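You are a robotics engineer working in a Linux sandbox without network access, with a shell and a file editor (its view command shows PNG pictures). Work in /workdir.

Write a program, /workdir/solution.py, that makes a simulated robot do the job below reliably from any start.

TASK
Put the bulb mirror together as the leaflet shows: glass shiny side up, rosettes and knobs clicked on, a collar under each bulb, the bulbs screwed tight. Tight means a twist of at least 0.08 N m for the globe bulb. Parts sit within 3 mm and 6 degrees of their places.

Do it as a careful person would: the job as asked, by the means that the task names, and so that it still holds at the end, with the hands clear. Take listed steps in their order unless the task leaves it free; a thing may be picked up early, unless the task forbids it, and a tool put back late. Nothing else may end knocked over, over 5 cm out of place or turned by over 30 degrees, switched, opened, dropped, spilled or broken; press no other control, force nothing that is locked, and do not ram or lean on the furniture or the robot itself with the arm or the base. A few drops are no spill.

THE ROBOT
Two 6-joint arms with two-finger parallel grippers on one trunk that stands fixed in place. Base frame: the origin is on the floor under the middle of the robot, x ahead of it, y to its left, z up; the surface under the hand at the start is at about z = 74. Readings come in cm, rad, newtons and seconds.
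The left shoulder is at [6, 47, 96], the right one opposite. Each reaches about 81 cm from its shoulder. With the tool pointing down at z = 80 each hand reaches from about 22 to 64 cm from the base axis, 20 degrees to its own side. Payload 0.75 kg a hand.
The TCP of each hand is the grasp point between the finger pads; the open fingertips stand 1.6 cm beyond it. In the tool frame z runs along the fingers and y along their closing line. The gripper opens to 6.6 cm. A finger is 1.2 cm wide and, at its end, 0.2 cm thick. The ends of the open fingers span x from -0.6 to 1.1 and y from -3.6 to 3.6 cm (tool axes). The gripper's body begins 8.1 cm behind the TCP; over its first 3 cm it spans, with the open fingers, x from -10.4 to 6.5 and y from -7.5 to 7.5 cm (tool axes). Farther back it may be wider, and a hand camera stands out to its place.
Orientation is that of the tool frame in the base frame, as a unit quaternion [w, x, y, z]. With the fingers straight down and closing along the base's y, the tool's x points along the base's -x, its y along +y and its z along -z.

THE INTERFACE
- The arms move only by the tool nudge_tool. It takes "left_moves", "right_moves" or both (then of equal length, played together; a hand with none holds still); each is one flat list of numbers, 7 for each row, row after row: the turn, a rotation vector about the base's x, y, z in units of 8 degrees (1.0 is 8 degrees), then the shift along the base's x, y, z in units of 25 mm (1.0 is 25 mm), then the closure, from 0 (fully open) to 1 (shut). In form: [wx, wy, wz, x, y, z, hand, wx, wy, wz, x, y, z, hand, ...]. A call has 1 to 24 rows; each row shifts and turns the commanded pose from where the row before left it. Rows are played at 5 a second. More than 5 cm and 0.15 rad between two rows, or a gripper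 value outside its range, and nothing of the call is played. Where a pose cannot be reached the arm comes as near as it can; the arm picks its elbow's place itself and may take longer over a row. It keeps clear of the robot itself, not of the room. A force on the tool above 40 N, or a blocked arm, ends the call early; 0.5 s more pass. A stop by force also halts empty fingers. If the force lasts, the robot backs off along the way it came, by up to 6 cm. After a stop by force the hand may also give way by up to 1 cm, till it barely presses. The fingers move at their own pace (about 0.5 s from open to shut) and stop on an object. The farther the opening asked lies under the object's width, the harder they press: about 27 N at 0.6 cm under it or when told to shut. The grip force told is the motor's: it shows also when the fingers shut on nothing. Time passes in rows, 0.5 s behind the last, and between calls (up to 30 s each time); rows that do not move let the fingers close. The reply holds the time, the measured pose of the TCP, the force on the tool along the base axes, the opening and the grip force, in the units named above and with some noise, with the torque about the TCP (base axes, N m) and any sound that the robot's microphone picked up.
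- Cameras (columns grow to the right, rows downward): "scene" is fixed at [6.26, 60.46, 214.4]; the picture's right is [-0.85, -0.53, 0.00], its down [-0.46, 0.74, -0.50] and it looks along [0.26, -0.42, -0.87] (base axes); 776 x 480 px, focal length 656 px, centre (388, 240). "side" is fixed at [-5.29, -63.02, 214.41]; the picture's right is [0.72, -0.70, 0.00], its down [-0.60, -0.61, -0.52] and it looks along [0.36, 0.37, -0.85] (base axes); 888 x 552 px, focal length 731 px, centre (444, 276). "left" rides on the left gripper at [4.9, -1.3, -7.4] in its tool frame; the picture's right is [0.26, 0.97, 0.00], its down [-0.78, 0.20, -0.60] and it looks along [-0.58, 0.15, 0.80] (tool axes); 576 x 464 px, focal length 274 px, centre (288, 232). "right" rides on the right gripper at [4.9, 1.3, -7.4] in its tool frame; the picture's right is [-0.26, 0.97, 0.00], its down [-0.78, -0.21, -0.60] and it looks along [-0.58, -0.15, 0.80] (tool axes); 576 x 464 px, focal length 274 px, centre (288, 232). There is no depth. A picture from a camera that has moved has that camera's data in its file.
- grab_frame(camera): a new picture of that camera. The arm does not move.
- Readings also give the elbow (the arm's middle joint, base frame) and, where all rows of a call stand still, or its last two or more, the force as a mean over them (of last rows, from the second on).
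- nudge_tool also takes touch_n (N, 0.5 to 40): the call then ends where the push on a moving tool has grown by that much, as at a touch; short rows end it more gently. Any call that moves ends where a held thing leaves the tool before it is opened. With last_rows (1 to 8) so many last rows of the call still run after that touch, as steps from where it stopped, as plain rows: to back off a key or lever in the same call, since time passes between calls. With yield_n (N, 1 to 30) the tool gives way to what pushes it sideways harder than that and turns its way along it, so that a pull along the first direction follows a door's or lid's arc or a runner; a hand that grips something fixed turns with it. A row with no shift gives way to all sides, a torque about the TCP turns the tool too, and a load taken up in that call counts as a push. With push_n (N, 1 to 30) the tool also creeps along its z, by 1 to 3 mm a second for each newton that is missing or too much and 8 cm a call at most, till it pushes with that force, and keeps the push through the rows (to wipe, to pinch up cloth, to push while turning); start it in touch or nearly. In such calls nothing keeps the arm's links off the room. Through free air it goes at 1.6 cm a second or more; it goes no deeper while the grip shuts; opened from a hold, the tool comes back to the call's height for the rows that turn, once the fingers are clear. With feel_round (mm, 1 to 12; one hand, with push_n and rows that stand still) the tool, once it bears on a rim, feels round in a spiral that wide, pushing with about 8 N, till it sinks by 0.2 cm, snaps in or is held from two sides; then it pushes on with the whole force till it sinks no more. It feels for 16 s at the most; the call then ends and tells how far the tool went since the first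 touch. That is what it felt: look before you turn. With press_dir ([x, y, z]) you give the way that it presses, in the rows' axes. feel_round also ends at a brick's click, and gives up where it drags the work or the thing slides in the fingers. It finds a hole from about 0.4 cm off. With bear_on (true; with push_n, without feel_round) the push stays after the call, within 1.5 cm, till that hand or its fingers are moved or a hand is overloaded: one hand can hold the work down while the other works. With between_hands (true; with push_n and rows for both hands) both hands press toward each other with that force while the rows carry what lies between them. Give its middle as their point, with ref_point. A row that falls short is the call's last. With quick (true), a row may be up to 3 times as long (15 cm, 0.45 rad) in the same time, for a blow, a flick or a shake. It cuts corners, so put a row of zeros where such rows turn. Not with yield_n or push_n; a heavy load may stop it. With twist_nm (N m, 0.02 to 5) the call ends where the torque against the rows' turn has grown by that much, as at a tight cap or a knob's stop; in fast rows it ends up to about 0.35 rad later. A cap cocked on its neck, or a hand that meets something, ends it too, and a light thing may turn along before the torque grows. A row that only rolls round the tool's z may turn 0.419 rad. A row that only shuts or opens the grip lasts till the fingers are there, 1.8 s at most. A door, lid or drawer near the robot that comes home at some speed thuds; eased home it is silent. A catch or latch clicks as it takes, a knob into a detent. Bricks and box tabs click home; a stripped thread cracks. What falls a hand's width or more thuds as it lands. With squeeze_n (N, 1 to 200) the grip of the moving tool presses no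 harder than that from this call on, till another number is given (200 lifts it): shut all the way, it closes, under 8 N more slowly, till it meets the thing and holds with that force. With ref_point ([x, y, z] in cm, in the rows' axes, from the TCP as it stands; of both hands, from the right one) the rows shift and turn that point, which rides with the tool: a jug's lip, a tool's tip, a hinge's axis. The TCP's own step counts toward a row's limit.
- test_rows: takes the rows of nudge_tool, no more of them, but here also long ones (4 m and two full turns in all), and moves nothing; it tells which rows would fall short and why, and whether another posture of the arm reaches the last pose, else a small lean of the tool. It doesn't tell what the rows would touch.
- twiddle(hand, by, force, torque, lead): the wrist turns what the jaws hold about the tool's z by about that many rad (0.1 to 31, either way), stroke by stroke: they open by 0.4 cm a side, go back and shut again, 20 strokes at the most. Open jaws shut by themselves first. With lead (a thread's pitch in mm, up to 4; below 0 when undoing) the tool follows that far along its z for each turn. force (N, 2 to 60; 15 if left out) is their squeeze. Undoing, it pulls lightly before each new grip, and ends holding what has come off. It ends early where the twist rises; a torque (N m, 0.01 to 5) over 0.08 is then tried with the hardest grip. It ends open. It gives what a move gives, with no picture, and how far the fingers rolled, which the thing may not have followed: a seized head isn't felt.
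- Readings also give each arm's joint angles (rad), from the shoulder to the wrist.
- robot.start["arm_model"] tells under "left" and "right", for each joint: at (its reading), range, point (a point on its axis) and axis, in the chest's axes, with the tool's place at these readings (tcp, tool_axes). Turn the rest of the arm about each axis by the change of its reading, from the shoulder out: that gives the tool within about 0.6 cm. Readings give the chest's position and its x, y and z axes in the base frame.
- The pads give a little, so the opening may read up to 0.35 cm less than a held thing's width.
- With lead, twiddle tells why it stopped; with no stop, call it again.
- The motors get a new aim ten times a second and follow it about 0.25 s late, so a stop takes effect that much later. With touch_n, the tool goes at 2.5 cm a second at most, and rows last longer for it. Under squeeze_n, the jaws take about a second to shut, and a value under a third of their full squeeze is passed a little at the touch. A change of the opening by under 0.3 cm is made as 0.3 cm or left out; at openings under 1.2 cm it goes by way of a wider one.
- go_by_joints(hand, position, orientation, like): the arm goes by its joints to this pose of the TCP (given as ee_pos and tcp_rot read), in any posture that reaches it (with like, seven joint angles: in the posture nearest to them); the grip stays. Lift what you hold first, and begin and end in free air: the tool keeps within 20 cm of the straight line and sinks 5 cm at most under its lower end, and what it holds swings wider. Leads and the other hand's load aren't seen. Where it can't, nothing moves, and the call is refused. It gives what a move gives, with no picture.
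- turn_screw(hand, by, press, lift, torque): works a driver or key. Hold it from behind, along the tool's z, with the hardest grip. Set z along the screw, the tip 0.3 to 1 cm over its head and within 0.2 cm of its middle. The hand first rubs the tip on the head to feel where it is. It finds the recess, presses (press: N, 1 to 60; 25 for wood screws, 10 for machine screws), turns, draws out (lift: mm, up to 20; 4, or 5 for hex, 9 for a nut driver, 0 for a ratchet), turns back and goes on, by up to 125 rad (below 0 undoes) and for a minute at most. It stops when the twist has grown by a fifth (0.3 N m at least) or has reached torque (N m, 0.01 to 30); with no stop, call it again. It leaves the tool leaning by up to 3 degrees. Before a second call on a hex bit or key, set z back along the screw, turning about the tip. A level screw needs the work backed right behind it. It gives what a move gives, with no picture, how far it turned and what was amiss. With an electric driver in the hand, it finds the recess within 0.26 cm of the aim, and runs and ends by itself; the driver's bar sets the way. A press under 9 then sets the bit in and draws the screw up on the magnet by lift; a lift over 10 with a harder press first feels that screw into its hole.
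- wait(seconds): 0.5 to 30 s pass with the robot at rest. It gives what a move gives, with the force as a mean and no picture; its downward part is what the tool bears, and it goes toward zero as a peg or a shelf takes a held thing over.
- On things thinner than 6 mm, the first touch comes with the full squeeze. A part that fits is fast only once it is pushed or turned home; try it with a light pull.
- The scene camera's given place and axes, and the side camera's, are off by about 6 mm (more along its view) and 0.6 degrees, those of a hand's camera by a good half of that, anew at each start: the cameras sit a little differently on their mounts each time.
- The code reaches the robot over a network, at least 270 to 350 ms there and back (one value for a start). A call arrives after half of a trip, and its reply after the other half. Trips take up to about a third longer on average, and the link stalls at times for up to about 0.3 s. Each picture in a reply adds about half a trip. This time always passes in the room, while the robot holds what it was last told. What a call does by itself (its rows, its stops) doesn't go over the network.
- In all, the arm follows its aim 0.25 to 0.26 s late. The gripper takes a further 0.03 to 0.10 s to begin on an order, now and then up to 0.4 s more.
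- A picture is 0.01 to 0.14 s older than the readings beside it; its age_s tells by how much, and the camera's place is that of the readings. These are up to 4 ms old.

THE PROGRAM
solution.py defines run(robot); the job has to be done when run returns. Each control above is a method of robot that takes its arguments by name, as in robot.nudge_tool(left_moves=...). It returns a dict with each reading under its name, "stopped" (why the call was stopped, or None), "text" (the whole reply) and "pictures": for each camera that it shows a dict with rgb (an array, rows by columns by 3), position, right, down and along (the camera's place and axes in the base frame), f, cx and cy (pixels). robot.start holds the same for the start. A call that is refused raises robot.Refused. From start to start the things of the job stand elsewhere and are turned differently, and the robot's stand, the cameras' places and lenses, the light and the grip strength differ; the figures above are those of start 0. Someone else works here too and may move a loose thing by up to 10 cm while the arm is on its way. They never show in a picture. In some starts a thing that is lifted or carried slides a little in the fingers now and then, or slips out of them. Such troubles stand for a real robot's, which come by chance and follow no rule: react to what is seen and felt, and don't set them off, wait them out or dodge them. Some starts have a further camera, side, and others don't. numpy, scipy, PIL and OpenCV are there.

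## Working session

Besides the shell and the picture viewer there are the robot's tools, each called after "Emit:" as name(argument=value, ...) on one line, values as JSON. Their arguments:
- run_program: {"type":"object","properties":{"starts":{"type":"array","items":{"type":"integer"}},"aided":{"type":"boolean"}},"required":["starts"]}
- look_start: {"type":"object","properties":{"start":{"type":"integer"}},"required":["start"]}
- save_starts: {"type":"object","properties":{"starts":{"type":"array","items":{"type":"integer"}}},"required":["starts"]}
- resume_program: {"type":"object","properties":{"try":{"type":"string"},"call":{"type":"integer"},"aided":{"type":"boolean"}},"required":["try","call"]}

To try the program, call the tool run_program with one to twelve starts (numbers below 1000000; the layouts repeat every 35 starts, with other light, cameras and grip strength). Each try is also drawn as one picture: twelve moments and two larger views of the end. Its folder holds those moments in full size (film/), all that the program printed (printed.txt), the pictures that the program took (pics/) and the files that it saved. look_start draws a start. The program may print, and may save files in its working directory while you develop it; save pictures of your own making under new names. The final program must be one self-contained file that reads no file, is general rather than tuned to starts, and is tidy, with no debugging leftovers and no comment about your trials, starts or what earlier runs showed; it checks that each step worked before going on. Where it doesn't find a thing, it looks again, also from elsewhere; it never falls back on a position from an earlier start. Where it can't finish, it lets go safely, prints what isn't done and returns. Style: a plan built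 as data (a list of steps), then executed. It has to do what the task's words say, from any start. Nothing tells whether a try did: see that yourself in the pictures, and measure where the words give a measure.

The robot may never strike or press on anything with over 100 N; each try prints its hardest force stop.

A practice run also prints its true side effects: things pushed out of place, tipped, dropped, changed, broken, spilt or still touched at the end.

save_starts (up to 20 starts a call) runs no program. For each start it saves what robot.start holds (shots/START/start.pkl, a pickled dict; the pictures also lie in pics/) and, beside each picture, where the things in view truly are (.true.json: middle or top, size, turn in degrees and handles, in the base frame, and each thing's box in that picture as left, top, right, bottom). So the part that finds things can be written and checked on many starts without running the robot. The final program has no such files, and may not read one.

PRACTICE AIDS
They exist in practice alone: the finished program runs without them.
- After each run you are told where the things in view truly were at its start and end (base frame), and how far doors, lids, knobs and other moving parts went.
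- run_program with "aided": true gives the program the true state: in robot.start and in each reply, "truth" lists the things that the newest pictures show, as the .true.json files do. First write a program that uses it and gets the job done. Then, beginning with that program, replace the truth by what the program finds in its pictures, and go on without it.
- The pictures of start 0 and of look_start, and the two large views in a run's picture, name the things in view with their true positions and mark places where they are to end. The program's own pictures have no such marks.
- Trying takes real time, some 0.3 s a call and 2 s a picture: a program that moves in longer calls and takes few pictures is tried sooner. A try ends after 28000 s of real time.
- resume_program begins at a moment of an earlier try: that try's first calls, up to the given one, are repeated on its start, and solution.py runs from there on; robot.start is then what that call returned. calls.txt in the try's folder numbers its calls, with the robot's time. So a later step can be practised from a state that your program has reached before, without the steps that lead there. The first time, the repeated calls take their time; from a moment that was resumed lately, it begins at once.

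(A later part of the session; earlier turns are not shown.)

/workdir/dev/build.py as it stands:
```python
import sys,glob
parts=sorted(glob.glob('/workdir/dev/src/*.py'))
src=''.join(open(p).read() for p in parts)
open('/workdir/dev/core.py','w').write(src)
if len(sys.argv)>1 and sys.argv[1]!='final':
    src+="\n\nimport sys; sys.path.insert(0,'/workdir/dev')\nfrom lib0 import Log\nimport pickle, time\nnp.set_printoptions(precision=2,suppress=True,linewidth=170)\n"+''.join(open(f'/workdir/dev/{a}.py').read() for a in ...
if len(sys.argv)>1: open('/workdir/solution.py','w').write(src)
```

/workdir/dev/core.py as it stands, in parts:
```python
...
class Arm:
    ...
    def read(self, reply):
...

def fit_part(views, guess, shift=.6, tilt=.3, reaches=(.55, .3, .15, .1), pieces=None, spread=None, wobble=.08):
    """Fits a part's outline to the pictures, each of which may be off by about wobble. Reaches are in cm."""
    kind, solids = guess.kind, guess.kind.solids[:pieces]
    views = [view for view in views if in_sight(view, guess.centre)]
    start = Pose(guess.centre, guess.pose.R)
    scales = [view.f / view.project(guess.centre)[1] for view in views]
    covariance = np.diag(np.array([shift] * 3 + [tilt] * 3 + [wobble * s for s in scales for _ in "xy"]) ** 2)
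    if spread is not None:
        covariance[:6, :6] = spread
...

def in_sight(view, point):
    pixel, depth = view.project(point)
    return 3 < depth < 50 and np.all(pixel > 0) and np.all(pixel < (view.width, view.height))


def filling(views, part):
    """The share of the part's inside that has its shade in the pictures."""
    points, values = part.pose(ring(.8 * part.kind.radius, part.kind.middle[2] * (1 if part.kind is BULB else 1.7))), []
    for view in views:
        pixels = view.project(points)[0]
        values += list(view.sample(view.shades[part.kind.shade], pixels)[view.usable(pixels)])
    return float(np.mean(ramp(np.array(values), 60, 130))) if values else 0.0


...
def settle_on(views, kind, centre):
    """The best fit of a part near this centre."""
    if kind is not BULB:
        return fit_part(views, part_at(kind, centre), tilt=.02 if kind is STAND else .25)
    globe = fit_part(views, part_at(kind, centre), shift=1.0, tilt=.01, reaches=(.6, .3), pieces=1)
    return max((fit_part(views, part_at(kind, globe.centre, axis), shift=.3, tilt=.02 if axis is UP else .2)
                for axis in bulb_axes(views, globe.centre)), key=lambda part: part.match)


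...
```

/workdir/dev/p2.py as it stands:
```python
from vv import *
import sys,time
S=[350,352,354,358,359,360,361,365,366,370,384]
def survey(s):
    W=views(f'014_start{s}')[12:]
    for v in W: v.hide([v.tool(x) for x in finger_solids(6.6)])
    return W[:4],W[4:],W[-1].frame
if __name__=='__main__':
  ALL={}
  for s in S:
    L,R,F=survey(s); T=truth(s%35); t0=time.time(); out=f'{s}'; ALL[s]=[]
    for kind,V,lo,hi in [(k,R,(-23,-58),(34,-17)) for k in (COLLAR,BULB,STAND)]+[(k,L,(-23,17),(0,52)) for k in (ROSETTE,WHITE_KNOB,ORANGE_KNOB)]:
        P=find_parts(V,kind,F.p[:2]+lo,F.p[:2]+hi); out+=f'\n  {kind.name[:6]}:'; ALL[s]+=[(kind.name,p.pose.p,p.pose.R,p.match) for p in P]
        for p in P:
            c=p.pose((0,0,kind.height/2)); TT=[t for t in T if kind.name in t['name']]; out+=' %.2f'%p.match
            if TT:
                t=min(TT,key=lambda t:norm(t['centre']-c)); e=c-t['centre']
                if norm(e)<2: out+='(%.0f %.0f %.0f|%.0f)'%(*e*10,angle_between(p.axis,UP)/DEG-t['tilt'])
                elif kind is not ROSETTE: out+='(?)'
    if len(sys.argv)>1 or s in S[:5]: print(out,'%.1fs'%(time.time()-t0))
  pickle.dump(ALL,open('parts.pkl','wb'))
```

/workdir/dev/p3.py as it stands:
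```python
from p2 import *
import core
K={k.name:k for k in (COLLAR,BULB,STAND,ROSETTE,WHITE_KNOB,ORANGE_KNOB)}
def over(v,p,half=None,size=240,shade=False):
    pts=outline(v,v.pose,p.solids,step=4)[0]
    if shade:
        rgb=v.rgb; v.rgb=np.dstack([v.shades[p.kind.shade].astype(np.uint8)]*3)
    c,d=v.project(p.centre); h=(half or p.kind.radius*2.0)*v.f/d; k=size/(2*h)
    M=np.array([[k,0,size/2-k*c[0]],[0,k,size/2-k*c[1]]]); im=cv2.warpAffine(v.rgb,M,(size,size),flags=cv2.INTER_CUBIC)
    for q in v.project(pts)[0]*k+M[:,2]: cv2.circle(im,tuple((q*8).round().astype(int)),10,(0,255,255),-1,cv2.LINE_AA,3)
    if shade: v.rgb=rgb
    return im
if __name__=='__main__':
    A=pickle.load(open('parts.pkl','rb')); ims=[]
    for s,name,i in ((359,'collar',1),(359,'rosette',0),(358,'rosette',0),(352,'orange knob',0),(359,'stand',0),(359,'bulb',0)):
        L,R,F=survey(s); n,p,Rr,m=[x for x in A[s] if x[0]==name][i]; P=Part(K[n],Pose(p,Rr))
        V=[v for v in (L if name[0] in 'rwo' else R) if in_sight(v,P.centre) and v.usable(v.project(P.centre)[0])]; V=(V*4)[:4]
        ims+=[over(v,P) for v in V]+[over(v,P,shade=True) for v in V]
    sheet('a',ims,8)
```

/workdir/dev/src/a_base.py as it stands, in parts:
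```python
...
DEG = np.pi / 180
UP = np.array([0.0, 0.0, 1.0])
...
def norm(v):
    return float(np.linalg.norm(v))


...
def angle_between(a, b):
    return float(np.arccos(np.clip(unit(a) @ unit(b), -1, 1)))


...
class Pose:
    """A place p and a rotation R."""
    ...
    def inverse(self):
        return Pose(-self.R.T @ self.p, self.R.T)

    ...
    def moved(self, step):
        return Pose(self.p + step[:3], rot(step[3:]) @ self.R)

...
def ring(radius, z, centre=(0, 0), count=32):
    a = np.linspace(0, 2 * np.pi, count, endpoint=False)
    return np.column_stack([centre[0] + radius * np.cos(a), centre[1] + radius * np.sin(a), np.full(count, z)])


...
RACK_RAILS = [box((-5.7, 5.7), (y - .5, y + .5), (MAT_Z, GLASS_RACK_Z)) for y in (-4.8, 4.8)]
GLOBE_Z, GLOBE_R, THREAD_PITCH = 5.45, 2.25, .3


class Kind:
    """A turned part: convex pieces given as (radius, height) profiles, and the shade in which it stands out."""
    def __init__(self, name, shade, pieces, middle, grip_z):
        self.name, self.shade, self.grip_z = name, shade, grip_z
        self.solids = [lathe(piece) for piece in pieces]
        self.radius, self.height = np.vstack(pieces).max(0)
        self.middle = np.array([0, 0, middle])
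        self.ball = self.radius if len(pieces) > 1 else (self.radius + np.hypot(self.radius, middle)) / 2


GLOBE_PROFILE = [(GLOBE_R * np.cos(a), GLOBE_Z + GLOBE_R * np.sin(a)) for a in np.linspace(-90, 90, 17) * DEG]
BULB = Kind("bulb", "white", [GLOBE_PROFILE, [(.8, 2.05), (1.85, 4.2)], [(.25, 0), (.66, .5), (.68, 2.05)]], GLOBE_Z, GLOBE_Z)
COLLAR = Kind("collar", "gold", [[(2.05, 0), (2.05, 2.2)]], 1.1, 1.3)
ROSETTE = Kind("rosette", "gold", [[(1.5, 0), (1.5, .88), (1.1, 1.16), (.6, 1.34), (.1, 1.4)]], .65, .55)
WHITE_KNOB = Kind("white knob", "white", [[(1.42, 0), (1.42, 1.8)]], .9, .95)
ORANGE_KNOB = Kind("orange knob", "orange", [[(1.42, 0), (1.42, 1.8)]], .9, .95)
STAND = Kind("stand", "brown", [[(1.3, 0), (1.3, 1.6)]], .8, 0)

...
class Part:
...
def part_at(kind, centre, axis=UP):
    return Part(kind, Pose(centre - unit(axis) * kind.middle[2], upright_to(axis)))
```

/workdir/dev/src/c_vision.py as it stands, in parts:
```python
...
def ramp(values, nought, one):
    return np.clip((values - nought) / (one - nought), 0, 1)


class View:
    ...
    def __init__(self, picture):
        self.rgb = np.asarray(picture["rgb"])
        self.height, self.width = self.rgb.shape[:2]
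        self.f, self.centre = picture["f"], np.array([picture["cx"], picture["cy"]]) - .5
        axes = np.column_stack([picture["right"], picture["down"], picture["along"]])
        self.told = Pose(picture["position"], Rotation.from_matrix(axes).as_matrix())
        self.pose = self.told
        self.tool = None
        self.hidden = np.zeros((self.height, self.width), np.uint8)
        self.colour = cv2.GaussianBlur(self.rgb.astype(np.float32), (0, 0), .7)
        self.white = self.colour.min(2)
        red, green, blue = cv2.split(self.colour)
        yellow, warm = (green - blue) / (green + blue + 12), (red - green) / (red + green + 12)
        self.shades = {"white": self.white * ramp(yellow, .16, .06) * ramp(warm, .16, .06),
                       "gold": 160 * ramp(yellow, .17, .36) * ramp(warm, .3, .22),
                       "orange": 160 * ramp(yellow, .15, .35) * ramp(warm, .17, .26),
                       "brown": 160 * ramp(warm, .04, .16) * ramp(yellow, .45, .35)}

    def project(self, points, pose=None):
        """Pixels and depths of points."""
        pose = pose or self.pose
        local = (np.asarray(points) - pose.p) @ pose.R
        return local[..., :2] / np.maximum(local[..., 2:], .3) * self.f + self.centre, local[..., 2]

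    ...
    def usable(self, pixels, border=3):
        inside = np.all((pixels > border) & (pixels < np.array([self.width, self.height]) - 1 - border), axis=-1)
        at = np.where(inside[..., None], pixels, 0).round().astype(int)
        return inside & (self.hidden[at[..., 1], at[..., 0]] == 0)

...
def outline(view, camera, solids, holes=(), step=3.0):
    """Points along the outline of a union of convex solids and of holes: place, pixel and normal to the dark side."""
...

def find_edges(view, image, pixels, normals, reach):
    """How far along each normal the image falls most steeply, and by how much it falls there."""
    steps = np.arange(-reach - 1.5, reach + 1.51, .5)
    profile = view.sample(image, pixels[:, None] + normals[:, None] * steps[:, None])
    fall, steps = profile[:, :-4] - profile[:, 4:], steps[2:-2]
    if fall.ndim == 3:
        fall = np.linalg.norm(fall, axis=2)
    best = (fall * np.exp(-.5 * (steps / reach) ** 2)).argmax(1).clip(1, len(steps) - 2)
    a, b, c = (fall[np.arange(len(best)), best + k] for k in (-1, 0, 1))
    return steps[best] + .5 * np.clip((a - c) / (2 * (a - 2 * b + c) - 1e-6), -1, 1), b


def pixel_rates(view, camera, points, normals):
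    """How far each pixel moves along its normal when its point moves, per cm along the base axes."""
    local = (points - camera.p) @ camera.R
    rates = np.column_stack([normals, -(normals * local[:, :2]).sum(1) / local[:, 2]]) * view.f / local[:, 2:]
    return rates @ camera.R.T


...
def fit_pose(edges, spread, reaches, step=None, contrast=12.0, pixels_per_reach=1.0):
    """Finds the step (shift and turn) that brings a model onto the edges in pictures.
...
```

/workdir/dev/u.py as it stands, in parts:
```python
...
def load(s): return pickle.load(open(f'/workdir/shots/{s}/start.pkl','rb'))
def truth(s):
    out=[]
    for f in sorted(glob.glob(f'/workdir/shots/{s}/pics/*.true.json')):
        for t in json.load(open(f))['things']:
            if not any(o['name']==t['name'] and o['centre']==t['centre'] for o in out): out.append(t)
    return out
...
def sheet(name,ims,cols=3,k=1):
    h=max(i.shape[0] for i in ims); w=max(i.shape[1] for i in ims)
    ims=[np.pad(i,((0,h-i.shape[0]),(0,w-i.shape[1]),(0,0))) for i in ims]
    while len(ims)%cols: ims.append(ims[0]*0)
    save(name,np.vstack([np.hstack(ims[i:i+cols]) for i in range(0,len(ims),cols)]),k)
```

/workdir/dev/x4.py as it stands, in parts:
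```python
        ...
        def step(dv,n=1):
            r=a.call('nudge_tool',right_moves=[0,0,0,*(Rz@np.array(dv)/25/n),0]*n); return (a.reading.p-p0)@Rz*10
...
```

View /workdir/v/a.png

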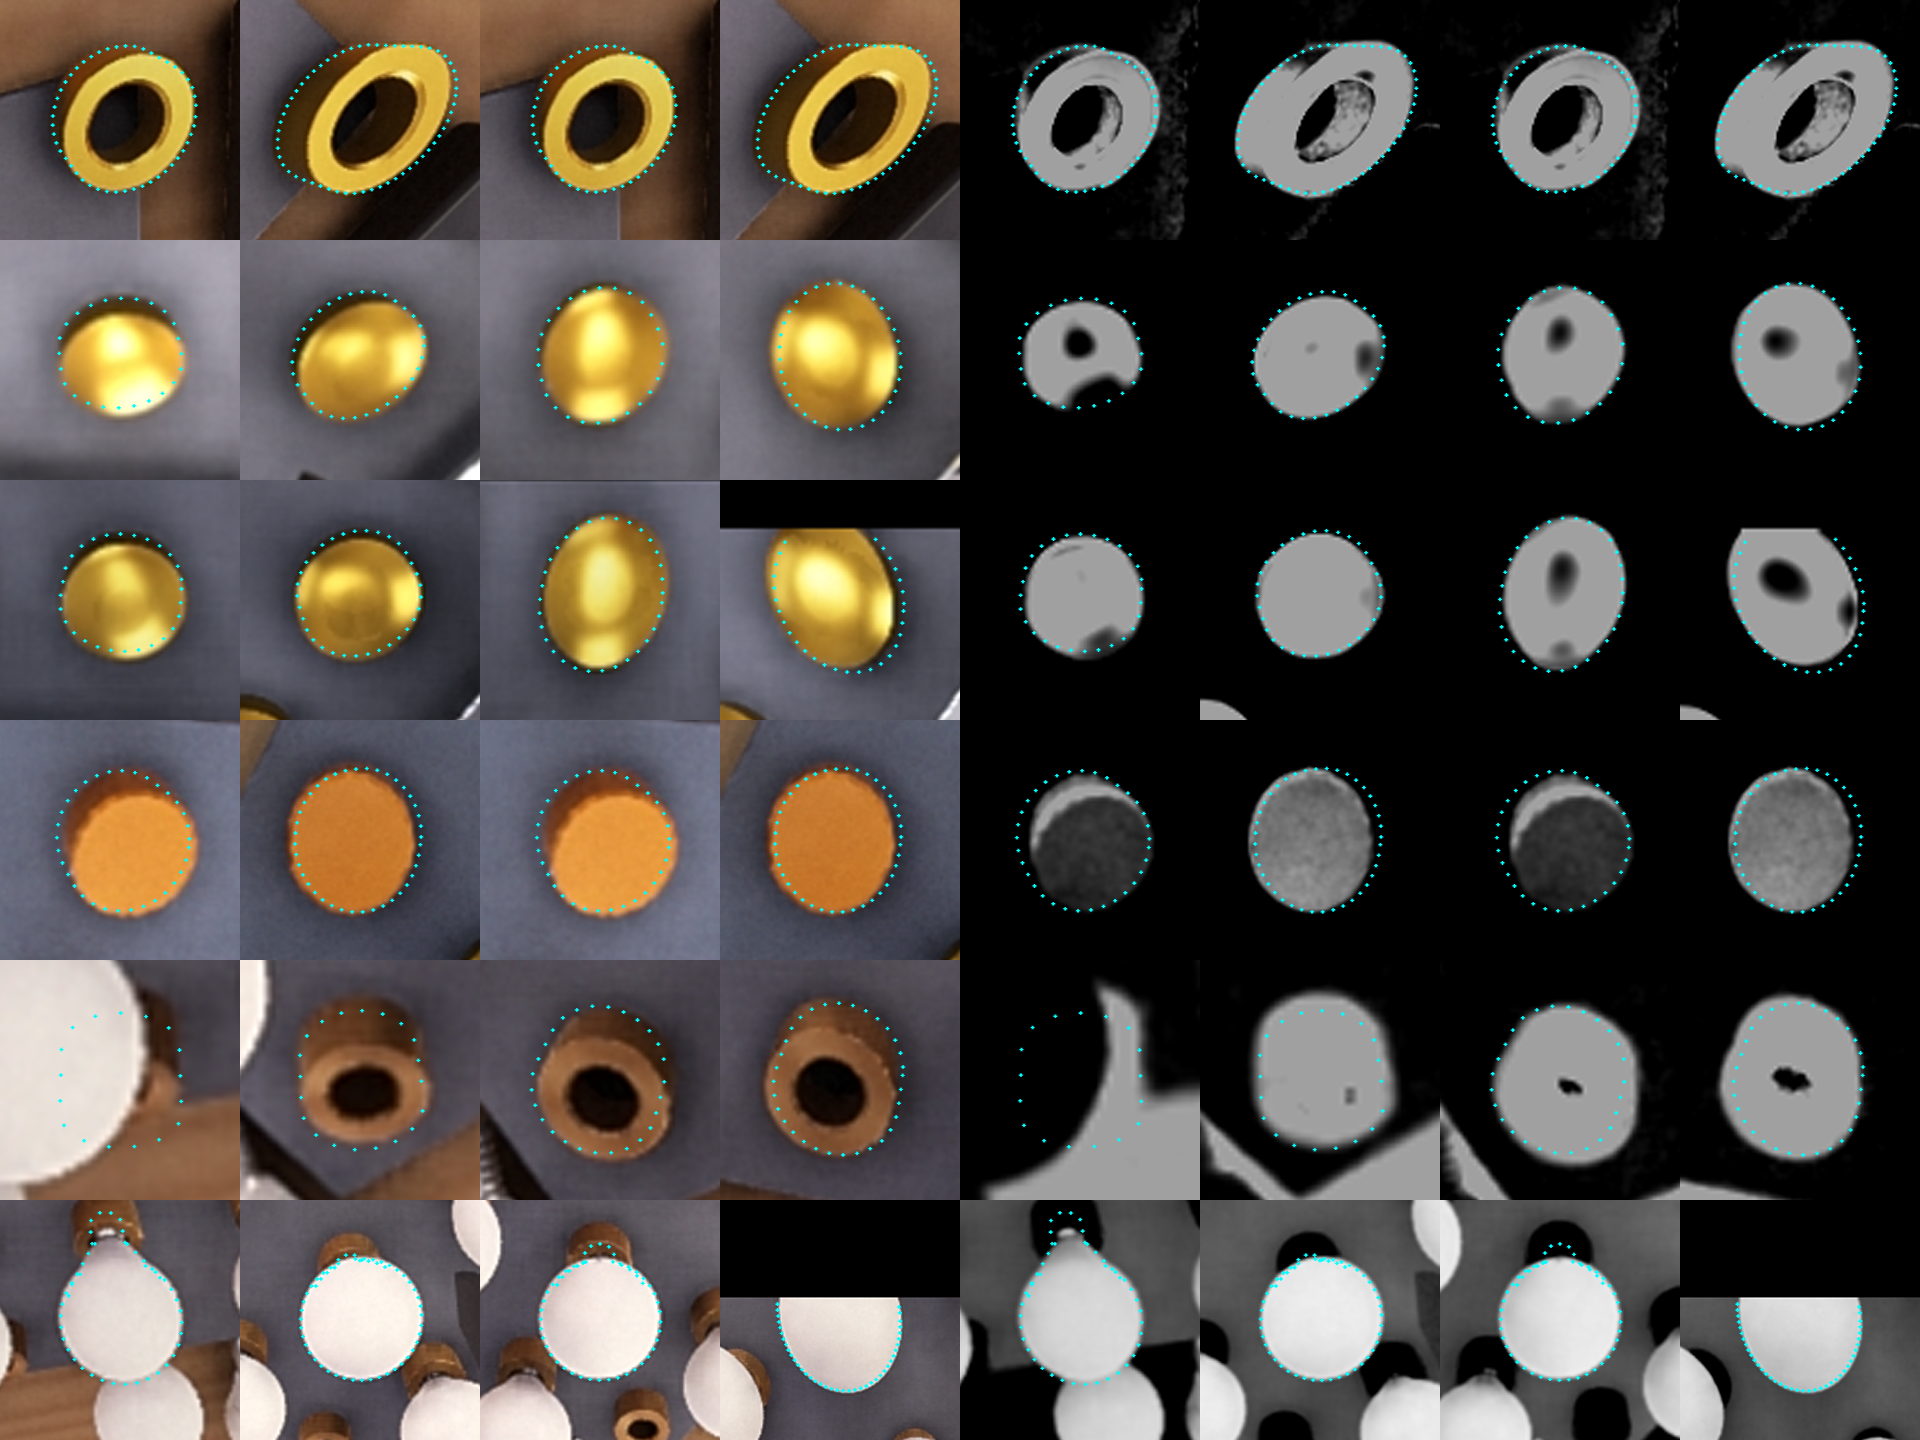

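```bash
cd /workdir/dev; python3 - <<'EOF'
s=open('src/c_vision.py').read()
a=s.index('        self.shades = {'); b=s.index('\n    def project')
s=s[:a]+'''        redness = warm / np.maximum(yellow, .05)
        gleam = ramp(green, 215, 245) * ramp(yellow, .03, .07)
        self.shades = {"white": self.white * ramp(yellow, .16, .06) * ramp(warm, .16, .06),
                       "gold": 160 * np.maximum(ramp(yellow, .17, .36), gleam) * ramp(redness, .62, .42),
                       "orange": 160 * ramp(yellow, .16, .32) * ramp(redness, .33, .45),
                       "brown": 160 * ramp(warm, .06, .18) * ramp(redness, .45, .65)}
'''+s[b:]
open('src/c_vision.py','w').write(s)
s=open('src/a_base.py').read()
s=s.replace('''        self.middle = np.array''','''        self.rim = ring(*pieces[0][1][:2], count=48) if len(pieces) == 1 else np.zeros((0, 3))
        self.middle = np.array''').replace("ring(*pieces[0][1][:2], count=48)","ring(*pieces[0][1], count=48)")
s=s.replace('[[(1.3, 0), (1.3, 1.6)]], .8, 0)','[[(1.35, 0), (1.35, 1.8)]], .9, 0)')
open('src/a_base.py','w').write(s)
s=open('src/c_vision2.py').read()
a=s.index('def fit_part'); b=s.index('def in_sight')
s=s[:a]+'''def near_rim(view, part):
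    """The stretch of a part's top rim that runs across it in the picture: places, pixels and normals."""
    points = part.pose(part.kind.rim)
    pixels = view.project(points)[0]
    along = np.roll(pixels, -1, 0) - np.roll(pixels, 1, 0)
    normals = np.column_stack([along[:, 1], -along[:, 0]]) / (np.linalg.norm(along, axis=1, keepdims=True) + 1e-6)
    feet = part.pose(part.kind.rim * (1, 1, 0))
    facing = ((feet - part.pose.p) * (view.pose.p - feet)).sum(1) > 0
    keep = facing & (abs(((view.project(feet)[0] - pixels) * normals).sum(1)) > 2.5) & view.usable(pixels)
    return points[keep], pixels[keep], normals[keep]


def part_edges(view, part, slide, reach):
    """Points on a part's outline and rim, their normals, how far off their edges lie, and how strong those are."""
    span = max(1.5, reach * view.f / view.project(part.centre)[1])
    points, pixels, normals = outline(view, view.pose, part.solids)
    if not len(points):
        return points, normals, np.zeros(0), np.zeros(0)
    offsets, strength = find_edges(view, view.shades[part.kind.shade], pixels + slide, normals, span)
    if reach < .2:
        offsets += find_edges(view, view.colour, pixels + slide + normals * offsets[:, None], normals, 1)[0]
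    found = [(points, normals, offsets, strength)]
    if reach < .4 and len(part.kind.rim):
        points, pixels, normals = near_rim(view, part)
        if len(points):
            found.append((points, normals, *find_edges(view, view.colour, pixels + slide, normals, span)))
    return [np.concatenate(column) for column in zip(*found)]


def fit_part(views, guess, shift=.6, tilt=.3, reaches=(.55, .3, .2, .12, .08), spread=None, wobble=.1):
    """Fits a part to the pictures, each of which may be off by about wobble. Reaches are in cm."""
    views = [view for view in views if in_sight(view, guess.centre)]
    start = Pose(guess.centre, guess.pose.R)
    scales = [view.f / view.project(guess.centre)[1] for view in views]
    covariance = np.diag(np.array([shift] * 3 + [tilt] * 3 + [wobble * s for s in scales for _ in "xy"]) ** 2)
    if spread is not None:
        covariance[:6, :6] = spread

    def part_after(step):
        pose = start.moved(step[:6])
        return part_at(guess.kind, pose.p, pose.R[:, 2])

    def edges(step, reach):
        part, found = part_after(step), [(np.zeros((0, len(step))), np.zeros(0), np.zeros(0))]
        for i, view in enumerate(views):
            points, normals, offsets, strength = part_edges(view, part, step[6 + 2 * i:8 + 2 * i], reach)
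            rates, own = pixel_rates(view, view.pose, points, normals), np.zeros((len(points), 2 * len(views)))
            own[:, 2 * i:2 * i + 2] = normals
            found.append((np.hstack([rates, np.cross(points - part.centre, rates), own]), offsets, strength))
        return [np.concatenate(column) for column in zip(*found)]

    fit = fit_pose(edges, covariance, reaches, contrast=18, pixels_per_reach=np.mean(scales or [1]))
    part = part_after(fit.step)
    part.match = fit.share * min(1, fit.count / 25) * min(1, filling(views, part) / .6)
    return part


'''+s[b:]
s=s.replace("fit_part(views, part_at(kind, centre), shift=1.0, tilt=.01, reaches=(.6, .3), pieces=1)","fit_part(views, part_at(GLOBE, centre), shift=1.0, tilt=.01, reaches=(.6, .3))")
s=s.replace("(1 if part.kind is BULB else 1.7)","(1 if part.kind in (BULB, GLOBE) else 1.7)")
open('src/c_vision2.py','w').write(s)
s=open('src/a_base.py').read()
s=s.replace('COLLAR = Kind','GLOBE = Kind("globe", "white", [GLOBE_PROFILE], GLOBE_Z, GLOBE_Z)\nCOLLAR = Kind')
s=s.replace("if len(pieces) == 1 else np.zeros((0, 3))","if pieces[0] is not GLOBE_PROFILE else np.zeros((0, 3))")
s=s.replace("self.radius if len(pieces) > 1 else","self.radius if pieces[0] is GLOBE_PROFILE else")
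a=s.index('GLOBE_PROFILE = ['); b=s.index('BULB = Kind'); line=s[a:b]; s=s[:a]+s[b:]
s=s.replace("2.25, .3\n","2.25, .3\n"+line)
open('src/a_base.py','w').write(s)
EOF
python3 build.py; cat > p4.py <<'EOF'
from p2 import *
import core
# shape check: mean signed residual by height on the outline, and tilt errors
K={k.name:k for k in (COLLAR,BULB,STAND,ROSETTE,WHITE_KNOB,ORANGE_KNOB)}
A=pickle.load(open('parts.pkl','rb')); E={}; 
for s in S:
    L,R,F=survey(s); T=truth(s%35); off=F.p[:2]-[t for t in T if 'frame' in t['name']][0]['centre'][:2]
    for n,p,Rr,m in A[s]:
        P=Part(K[n],Pose(p,Rr)); c=P.pose((0,0,P.kind.height/2)); TT=[t for t in T if n in t['name']]
        t=min(TT,key=lambda t:norm(t['centre']-c)) if TT else None
        if t and norm(t['centre']-c)<2: E.setdefault(n,[]).append([*((c-t['centre']-[*off,0])*10),angle_between(P.axis,UP)/DEG-t['tilt'],m])
        elif t and n!='rosette': E.setdefault(n+' false',[]).append([m])
        elif m>.5: E.setdefault(n+' other',[]).append([(p[2]-74.8)*10,angle_between(P.axis,UP)/DEG,m])
        else: E.setdefault(n+' weak',[]).append([m])
for n,e in E.items(): e=np.array(e); print(n,len(e),'med',np.median(e,0),'sd',e.std(0),'min',e.min(0),'max',e.max(0))
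EOF
python3 p2.py >/dev/null; python3 p4.py
```

```text
collar 66 med [0.83 0.25 0.21 5.42 0.77] sd [1.41 1.05 1.4  5.05 0.06] min [-2.66 -1.96 -4.11 -9.56  0.64] max [ 5.26  2.71  3.87 19.96  0.92]
bulb 65 med [-0.28  0.19  2.61  0.6   0.84] sd [1.5  0.91 1.36 3.72 0.05] min [ -4.6   -3.2   -5.16 -12.29   0.71] max [ 4.03  2.29  6.61 12.53  0.96]
bulb false 26 med [0.36] sd [0.06] min [0.31] max [0.55]
stand other 40 med [4.06 1.24 0.79] sd [1.38 0.33 0.12] min [1.83 0.63 0.52] max [7.27 2.21 0.97]
stand weak 14 med [0.36] sd [0.06] min [0.31] max [0.48]
rosette 22 med [ 0.99  1.21 -3.72  3.83  0.81] sd [1.53 1.05 2.08 4.19 0.05] min [ -1.88  -0.21 -10.36   1.39   0.72] max [ 4.47  3.93 -0.74 14.05  0.96]
rosette other 25 med [-2.27  1.98  0.76] sd [5.13 7.29 0.1 ] min [-23.43   0.03   0.51] max [ 0.89 31.98  0.93]
white knob other 11 med [-5.79  1.28  0.91] sd [0.84 0.33 0.04] min [-7.97  0.93  0.83] max [-4.48  2.04  0.97]
orange knob other 11 med [-9.4   2.71  0.91] sd [0.86 0.6  0.03] min [-11.39   1.74   0.87] max [-7.92  3.72  0.95]
white knob weak 2 med [0.33] sd [0.02] min [0.31] max [0.35]
rosette weak 3 med [0.36] sd [0.02] min [0.32] max [0.37]
orange knob weak 1 med [0.38] sd [0.] min [0.38] max [0.38]
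```

```bash
cd /workdir/dev; cat > p5.py <<'EOF'
from p3 import *
A=pickle.load(open('parts.pkl','rb')); C=[]
for s in S:
    L,R,F=survey(s); T=[t for t in truth(s%35) if 'collar' in t['name']]
    for n,p,Rr,m in A[s]:
        if n!='collar': continue
        P=Part(K[n],Pose(p,Rr)); t=min(T,key=lambda t:norm(t['centre']-P.centre))
        C.append((abs(angle_between(P.axis,UP)/DEG-t['tilt']),s,P,t,R,F))
C.sort(key=lambda c:-c[0]); ims=[]
print(np.median([c[2].axis for c in C if c[3]['tilt']==0],0))
for e,s,P,t,R,F in C[:3]+C[25:28]:
    print(s,round(e),t['centre'],t['tilt'],P.axis)
    V=[v for v in R if in_sight(v,P.centre) and v.usable(v.project(P.centre)[0])]; V=(V*3)[:3]
    ims+=[over(v,P,size=300,half=3.3) for v in V]
sheet('a',ims,6)
EOF
python3 p5.py
```

```text
[-0.06 -0.06  0.99]
384 20 [33.8, -27.5, 75.9] 0 [-0.32 -0.11  0.94]
352 16 [28.8, -27.5, 75.9] 0 [-0.26 -0.09  0.96]
360 16 [33.3, -27.3, 75.9] 0 [-0.23 -0.13  0.96]
365 7 [33.5, -36.0, 75.9] 0 [0.01 0.12 0.99]
350 7 [32.3, -45.0, 75.9] 0 [-0.    0.11  0.99]
365 6 [40.8, -27.5, 75.9] 0 [ 0.01 -0.11  0.99]
```

View /workdir/v/a.png

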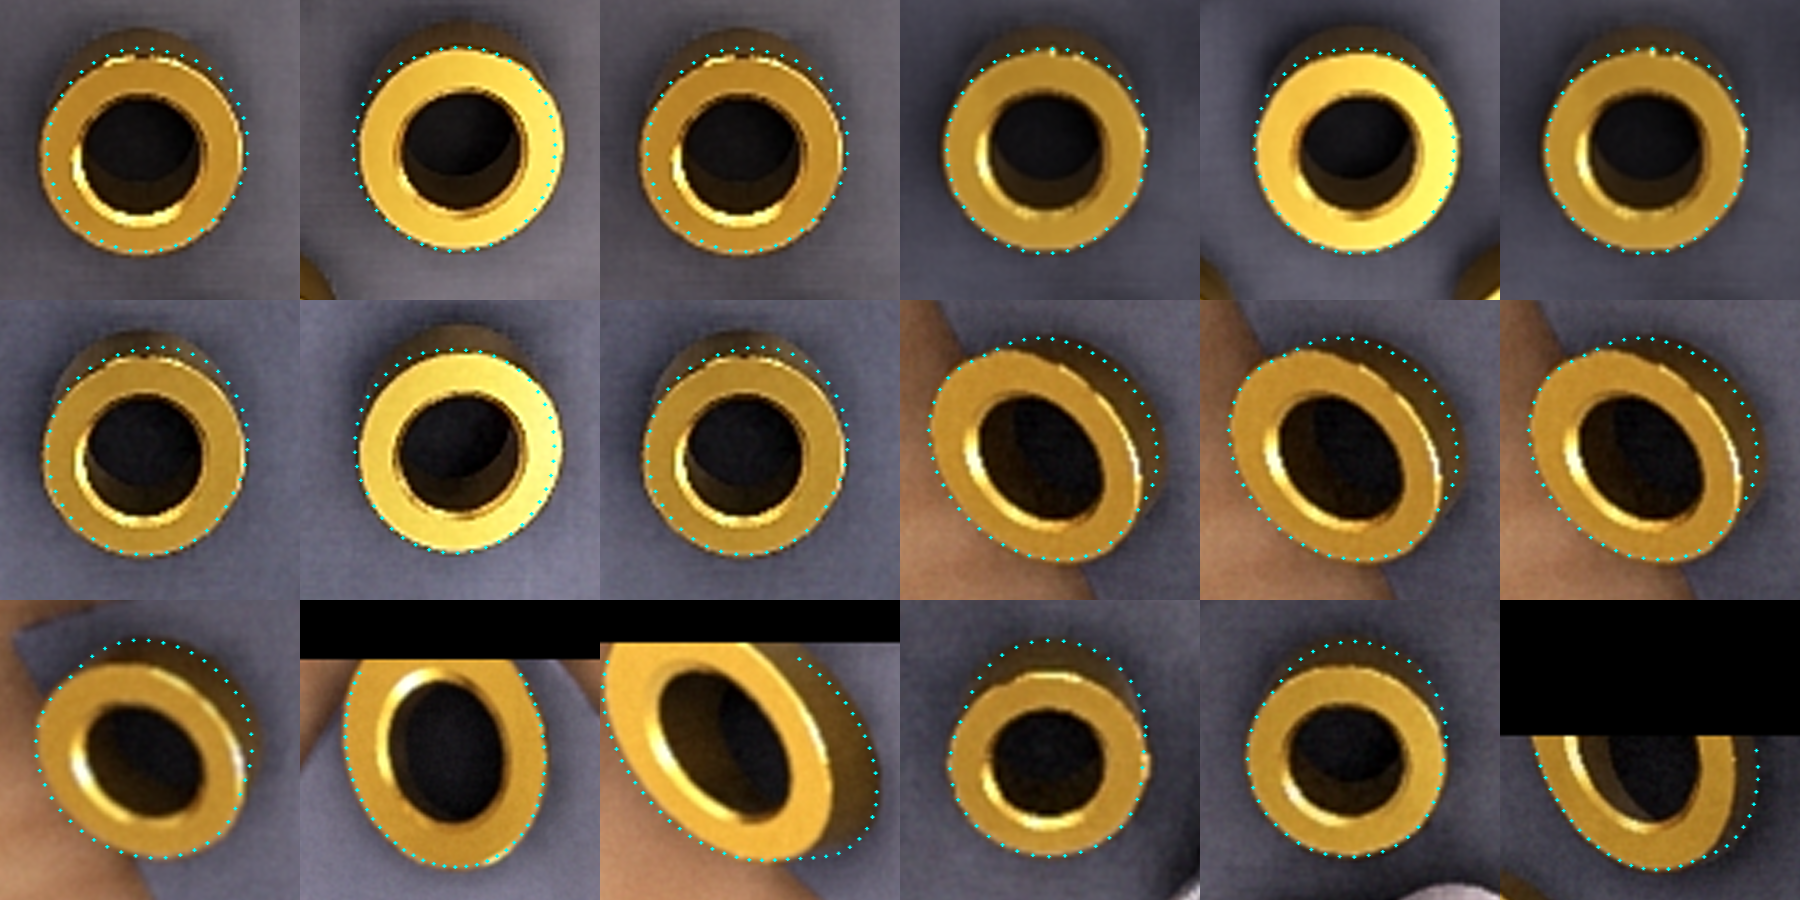

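```bash
cd /workdir/dev; python3 - <<'EOF'
s=open('src/c_vision.py').read()
s=s.replace('''def find_edges(view, image, pixels, normals, reach):
    """How far along each normal the image falls most steeply, and by how much it falls there."""''','''def find_edges(view, image, pixels, normals, reach, cap=None):
    """How far along each normal the image falls most steeply, and by how much; cap limits it above its outer end."""''')
s=s.replace('''    fall, steps = profile''','''    if cap:
        profile = np.minimum(profile, profile[:, -1:] + cap)
    fall, steps = profile''')
s=s.replace('''        self.shades = {''','''        self.rich = 400 * np.maximum(yellow, .5 * gleam - .1)
        self.shades = {''')
open('src/c_vision.py','w').write(s)
s=open('src/c_vision2.py').read()
s=s.replace('''    offsets, strength = find_edges(view, view.shades[part.kind.shade], pixels + slide, normals, span)
''','''    image = view.shades["white"] if part.kind.shade == "white" else view.rich
    offsets, strength = find_edges(view, image, pixels + slide, normals, span, cap=90)
''')
a=s.index('def part_edges'); b=s.index('def in_sight'); t=s[a:b]
t=t.replace("slide, reach):","slide, reach):").replace('''    image = view''','''    pixels = pixels + normals * slide[2]
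    image = view''').replace("pixels + slide,","pixels + slide[:2],").replace("pixels + slide +","pixels + slide[:2] +")
t=t.replace("found = [(points, normals, offsets, strength)]","found = [(points, normals, np.ones(len(points)), offsets, strength)]")
t=t.replace("found.append((points, normals, *find_edges(view, view.colour, pixels + slide[:2], normals, span)))","found.append((points, normals, np.zeros(len(points)),\n                          *find_edges(view, view.colour, pixels + slide[:2], normals, span)))")
t=t.replace("return points, normals, np.zeros(0), np.zeros(0)","return points, normals, *np.zeros((3, 0))")
t=t.replace('[wobble * s for s in scales for _ in "xy"]','[x for s in scales for x in (wobble * s, wobble * s, swell)]').replace("wobble=.1)","wobble=.1, swell=.4)")
t=t.replace("points, normals, offsets, strength = part_edges(view, part, step[6 + 2 * i:8 + 2 * i], reach)","points, normals, outer, offsets, strength = part_edges(view, part, step[6 + 3 * i:9 + 3 * i], reach)")
t=t.replace("2 * len(views)","3 * len(views)").replace("own[:, 2 * i:2 * i + 2] = normals","own[:, 3 * i:3 * i + 3] = np.column_stack([normals, outer])")
s=s[:a]+t+s[b:]
open('src/c_vision2.py','w').write(s)
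s=open('src/a_base.py').read()
s=s.replace("(1.42, 0), (1.42, 1.8)","(1.39, 0), (1.39, 1.8)").replace("(1.35, 0), (1.35, 1.8)","(1.38, 0), (1.38, 1.8)")
open('src/a_base.py','w').write(s)
EOF
python3 build.py; python3 p2.py >/dev/null; python3 p4.py
```

```text
collar 66 med [-0.02 -0.25  2.76  2.28  0.91] sd [1.03 0.73 1.12 1.78 0.05] min [-2.77 -2.38 -0.13 -2.7   0.77] max [3.06 1.17 5.82 4.45 0.97]
bulb 66 med [-0.43  0.25  2.56  0.63  0.85] sd [3.01 1.84 1.77 3.63 0.06] min [-19.15 -12.49  -5.05 -11.19   0.54] max [ 5.31  4.23  8.18 11.56  0.94]
bulb false 24 med [0.37] sd [0.05] min [0.3] max [0.47]
stand other 40 med [1.03 1.29 0.81] sd [0.63 0.37 0.12] min [-0.11  0.5   0.53] max [3.01 2.05 0.97]
stand weak 11 med [0.39] sd [0.06] min [0.31] max [0.49]
rosette 22 med [-0.76  0.15  1.03  1.08  0.97] sd [1.48 0.63 0.65 1.15 0.02] min [-2.98 -0.83 -0.08  0.24  0.92] max [3.01 1.46 2.32 6.08 1.  ]
rosette other 28 med [0.79 1.14 0.95] sd [3.05 5.82 0.12] min [-8.78  0.01  0.52] max [ 3.94 28.96  0.99]
white knob other 11 med [-1.76  1.14  0.91] sd [0.49 0.42 0.05] min [-2.81  0.16  0.82] max [-1.14  1.74  0.98]
orange knob other 11 med [-3.27  1.49  0.96] sd [1.3  0.56 0.02] min [-6.85  0.06  0.92] max [-2.37  1.87  1.  ]
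rosette weak 2 med [0.31] sd [0.] min [0.3] max [0.31]
white knob weak 3 med [0.41] sd [0.03] min [0.37] max [0.45]
orange knob weak 1 med [0.38] sd [0.] min [0.38] max [0.38]
```

```bash
cd /workdir/dev; cat > p5.py <<'EOF'
from p3 import *
A=pickle.load(open('parts.pkl','rb')); C=[]; res={}
for s in S:
    L,R,F=survey(s); T=[t for t in truth(s%35) if 'bulb' in t['name'] and 'globe' in t['name']]
    for n,p,Rr,m in A[s]:
        if n!='bulb' or m<.5: continue
        P=Part(K[n],Pose(p,Rr)); t=min(T,key=lambda t:norm(t['centre']-P.pose((0,0,3.85))))
        C.append((abs(angle_between(P.axis,UP)/DEG-t['tilt'])+30*(m<.65),s,P,t,R,F))
        if t['tilt']>50:
          for v in R:
            if in_sight(v,P.centre):
                pts,nr,_,off,st=part_edges(v,P,np.zeros(3),.15)
                if len(pts)<20: continue
                z=P.pose.inverse()(pts)[:,2]; sl=np.linalg.lstsq(nr[st>30],off[st>30],rcond=None)[0]; off=(off-nr@sl)*v.project(P.centre)[1]/v.f
                for a,b,c in zip(z,off,st):
                    if c>25: res.setdefault(round(a*2)/2,[]).append(b)
print({float(k):round(float(np.median(v)),2) for k,v in sorted(res.items())})
C.sort(key=lambda c:-c[0]); ims=[]
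for e,s,P,t,R,F in C[:6]:
    print(s,round(e),t['centre'],t['tilt'],P.axis)
    V=[v for v in R if in_sight(v,P.centre) and v.usable(v.project(P.centre)[0])]; V=(V[::-1]*3)[:3]
    ims+=[over(v,P,size=300,half=6.3) for v in V]
sheet('a',ims,6)
EOF
python3 p5.py
```

```text
{0.0: -0.01, 0.5: -0.04, 1.0: -0.09, 1.5: -0.09, 2.0: -0.04, 2.5: -0.02, 3.0: -0.04, 3.5: -0.05, 4.0: 0.05, 4.5: 0.02, 5.0: 0.01, 5.5: 0.01, 6.0: 0.01, 6.5: 0.01, 7.0: -0.0, 7.5: -0.01}
354 38 [62.2, -22.9, 76.2] 61 [0.39 0.85 0.36]
358 12 [71.1, -12.2, 75.7] 71 [-0.96 -0.24  0.13]
354 11 [47.4, -52.9, 75.7] 71 [-0.63 -0.59  0.5 ]
352 8 [52.8, -41.0, 75.7] 71 [ 0.89 -0.02  0.45]
359 8 [64.2, -22.0, 75.7] 71 [0.97 0.17 0.2 ]
360 6 [65.5, -22.4, 75.7] 71 [0.66 0.72 0.22]
```

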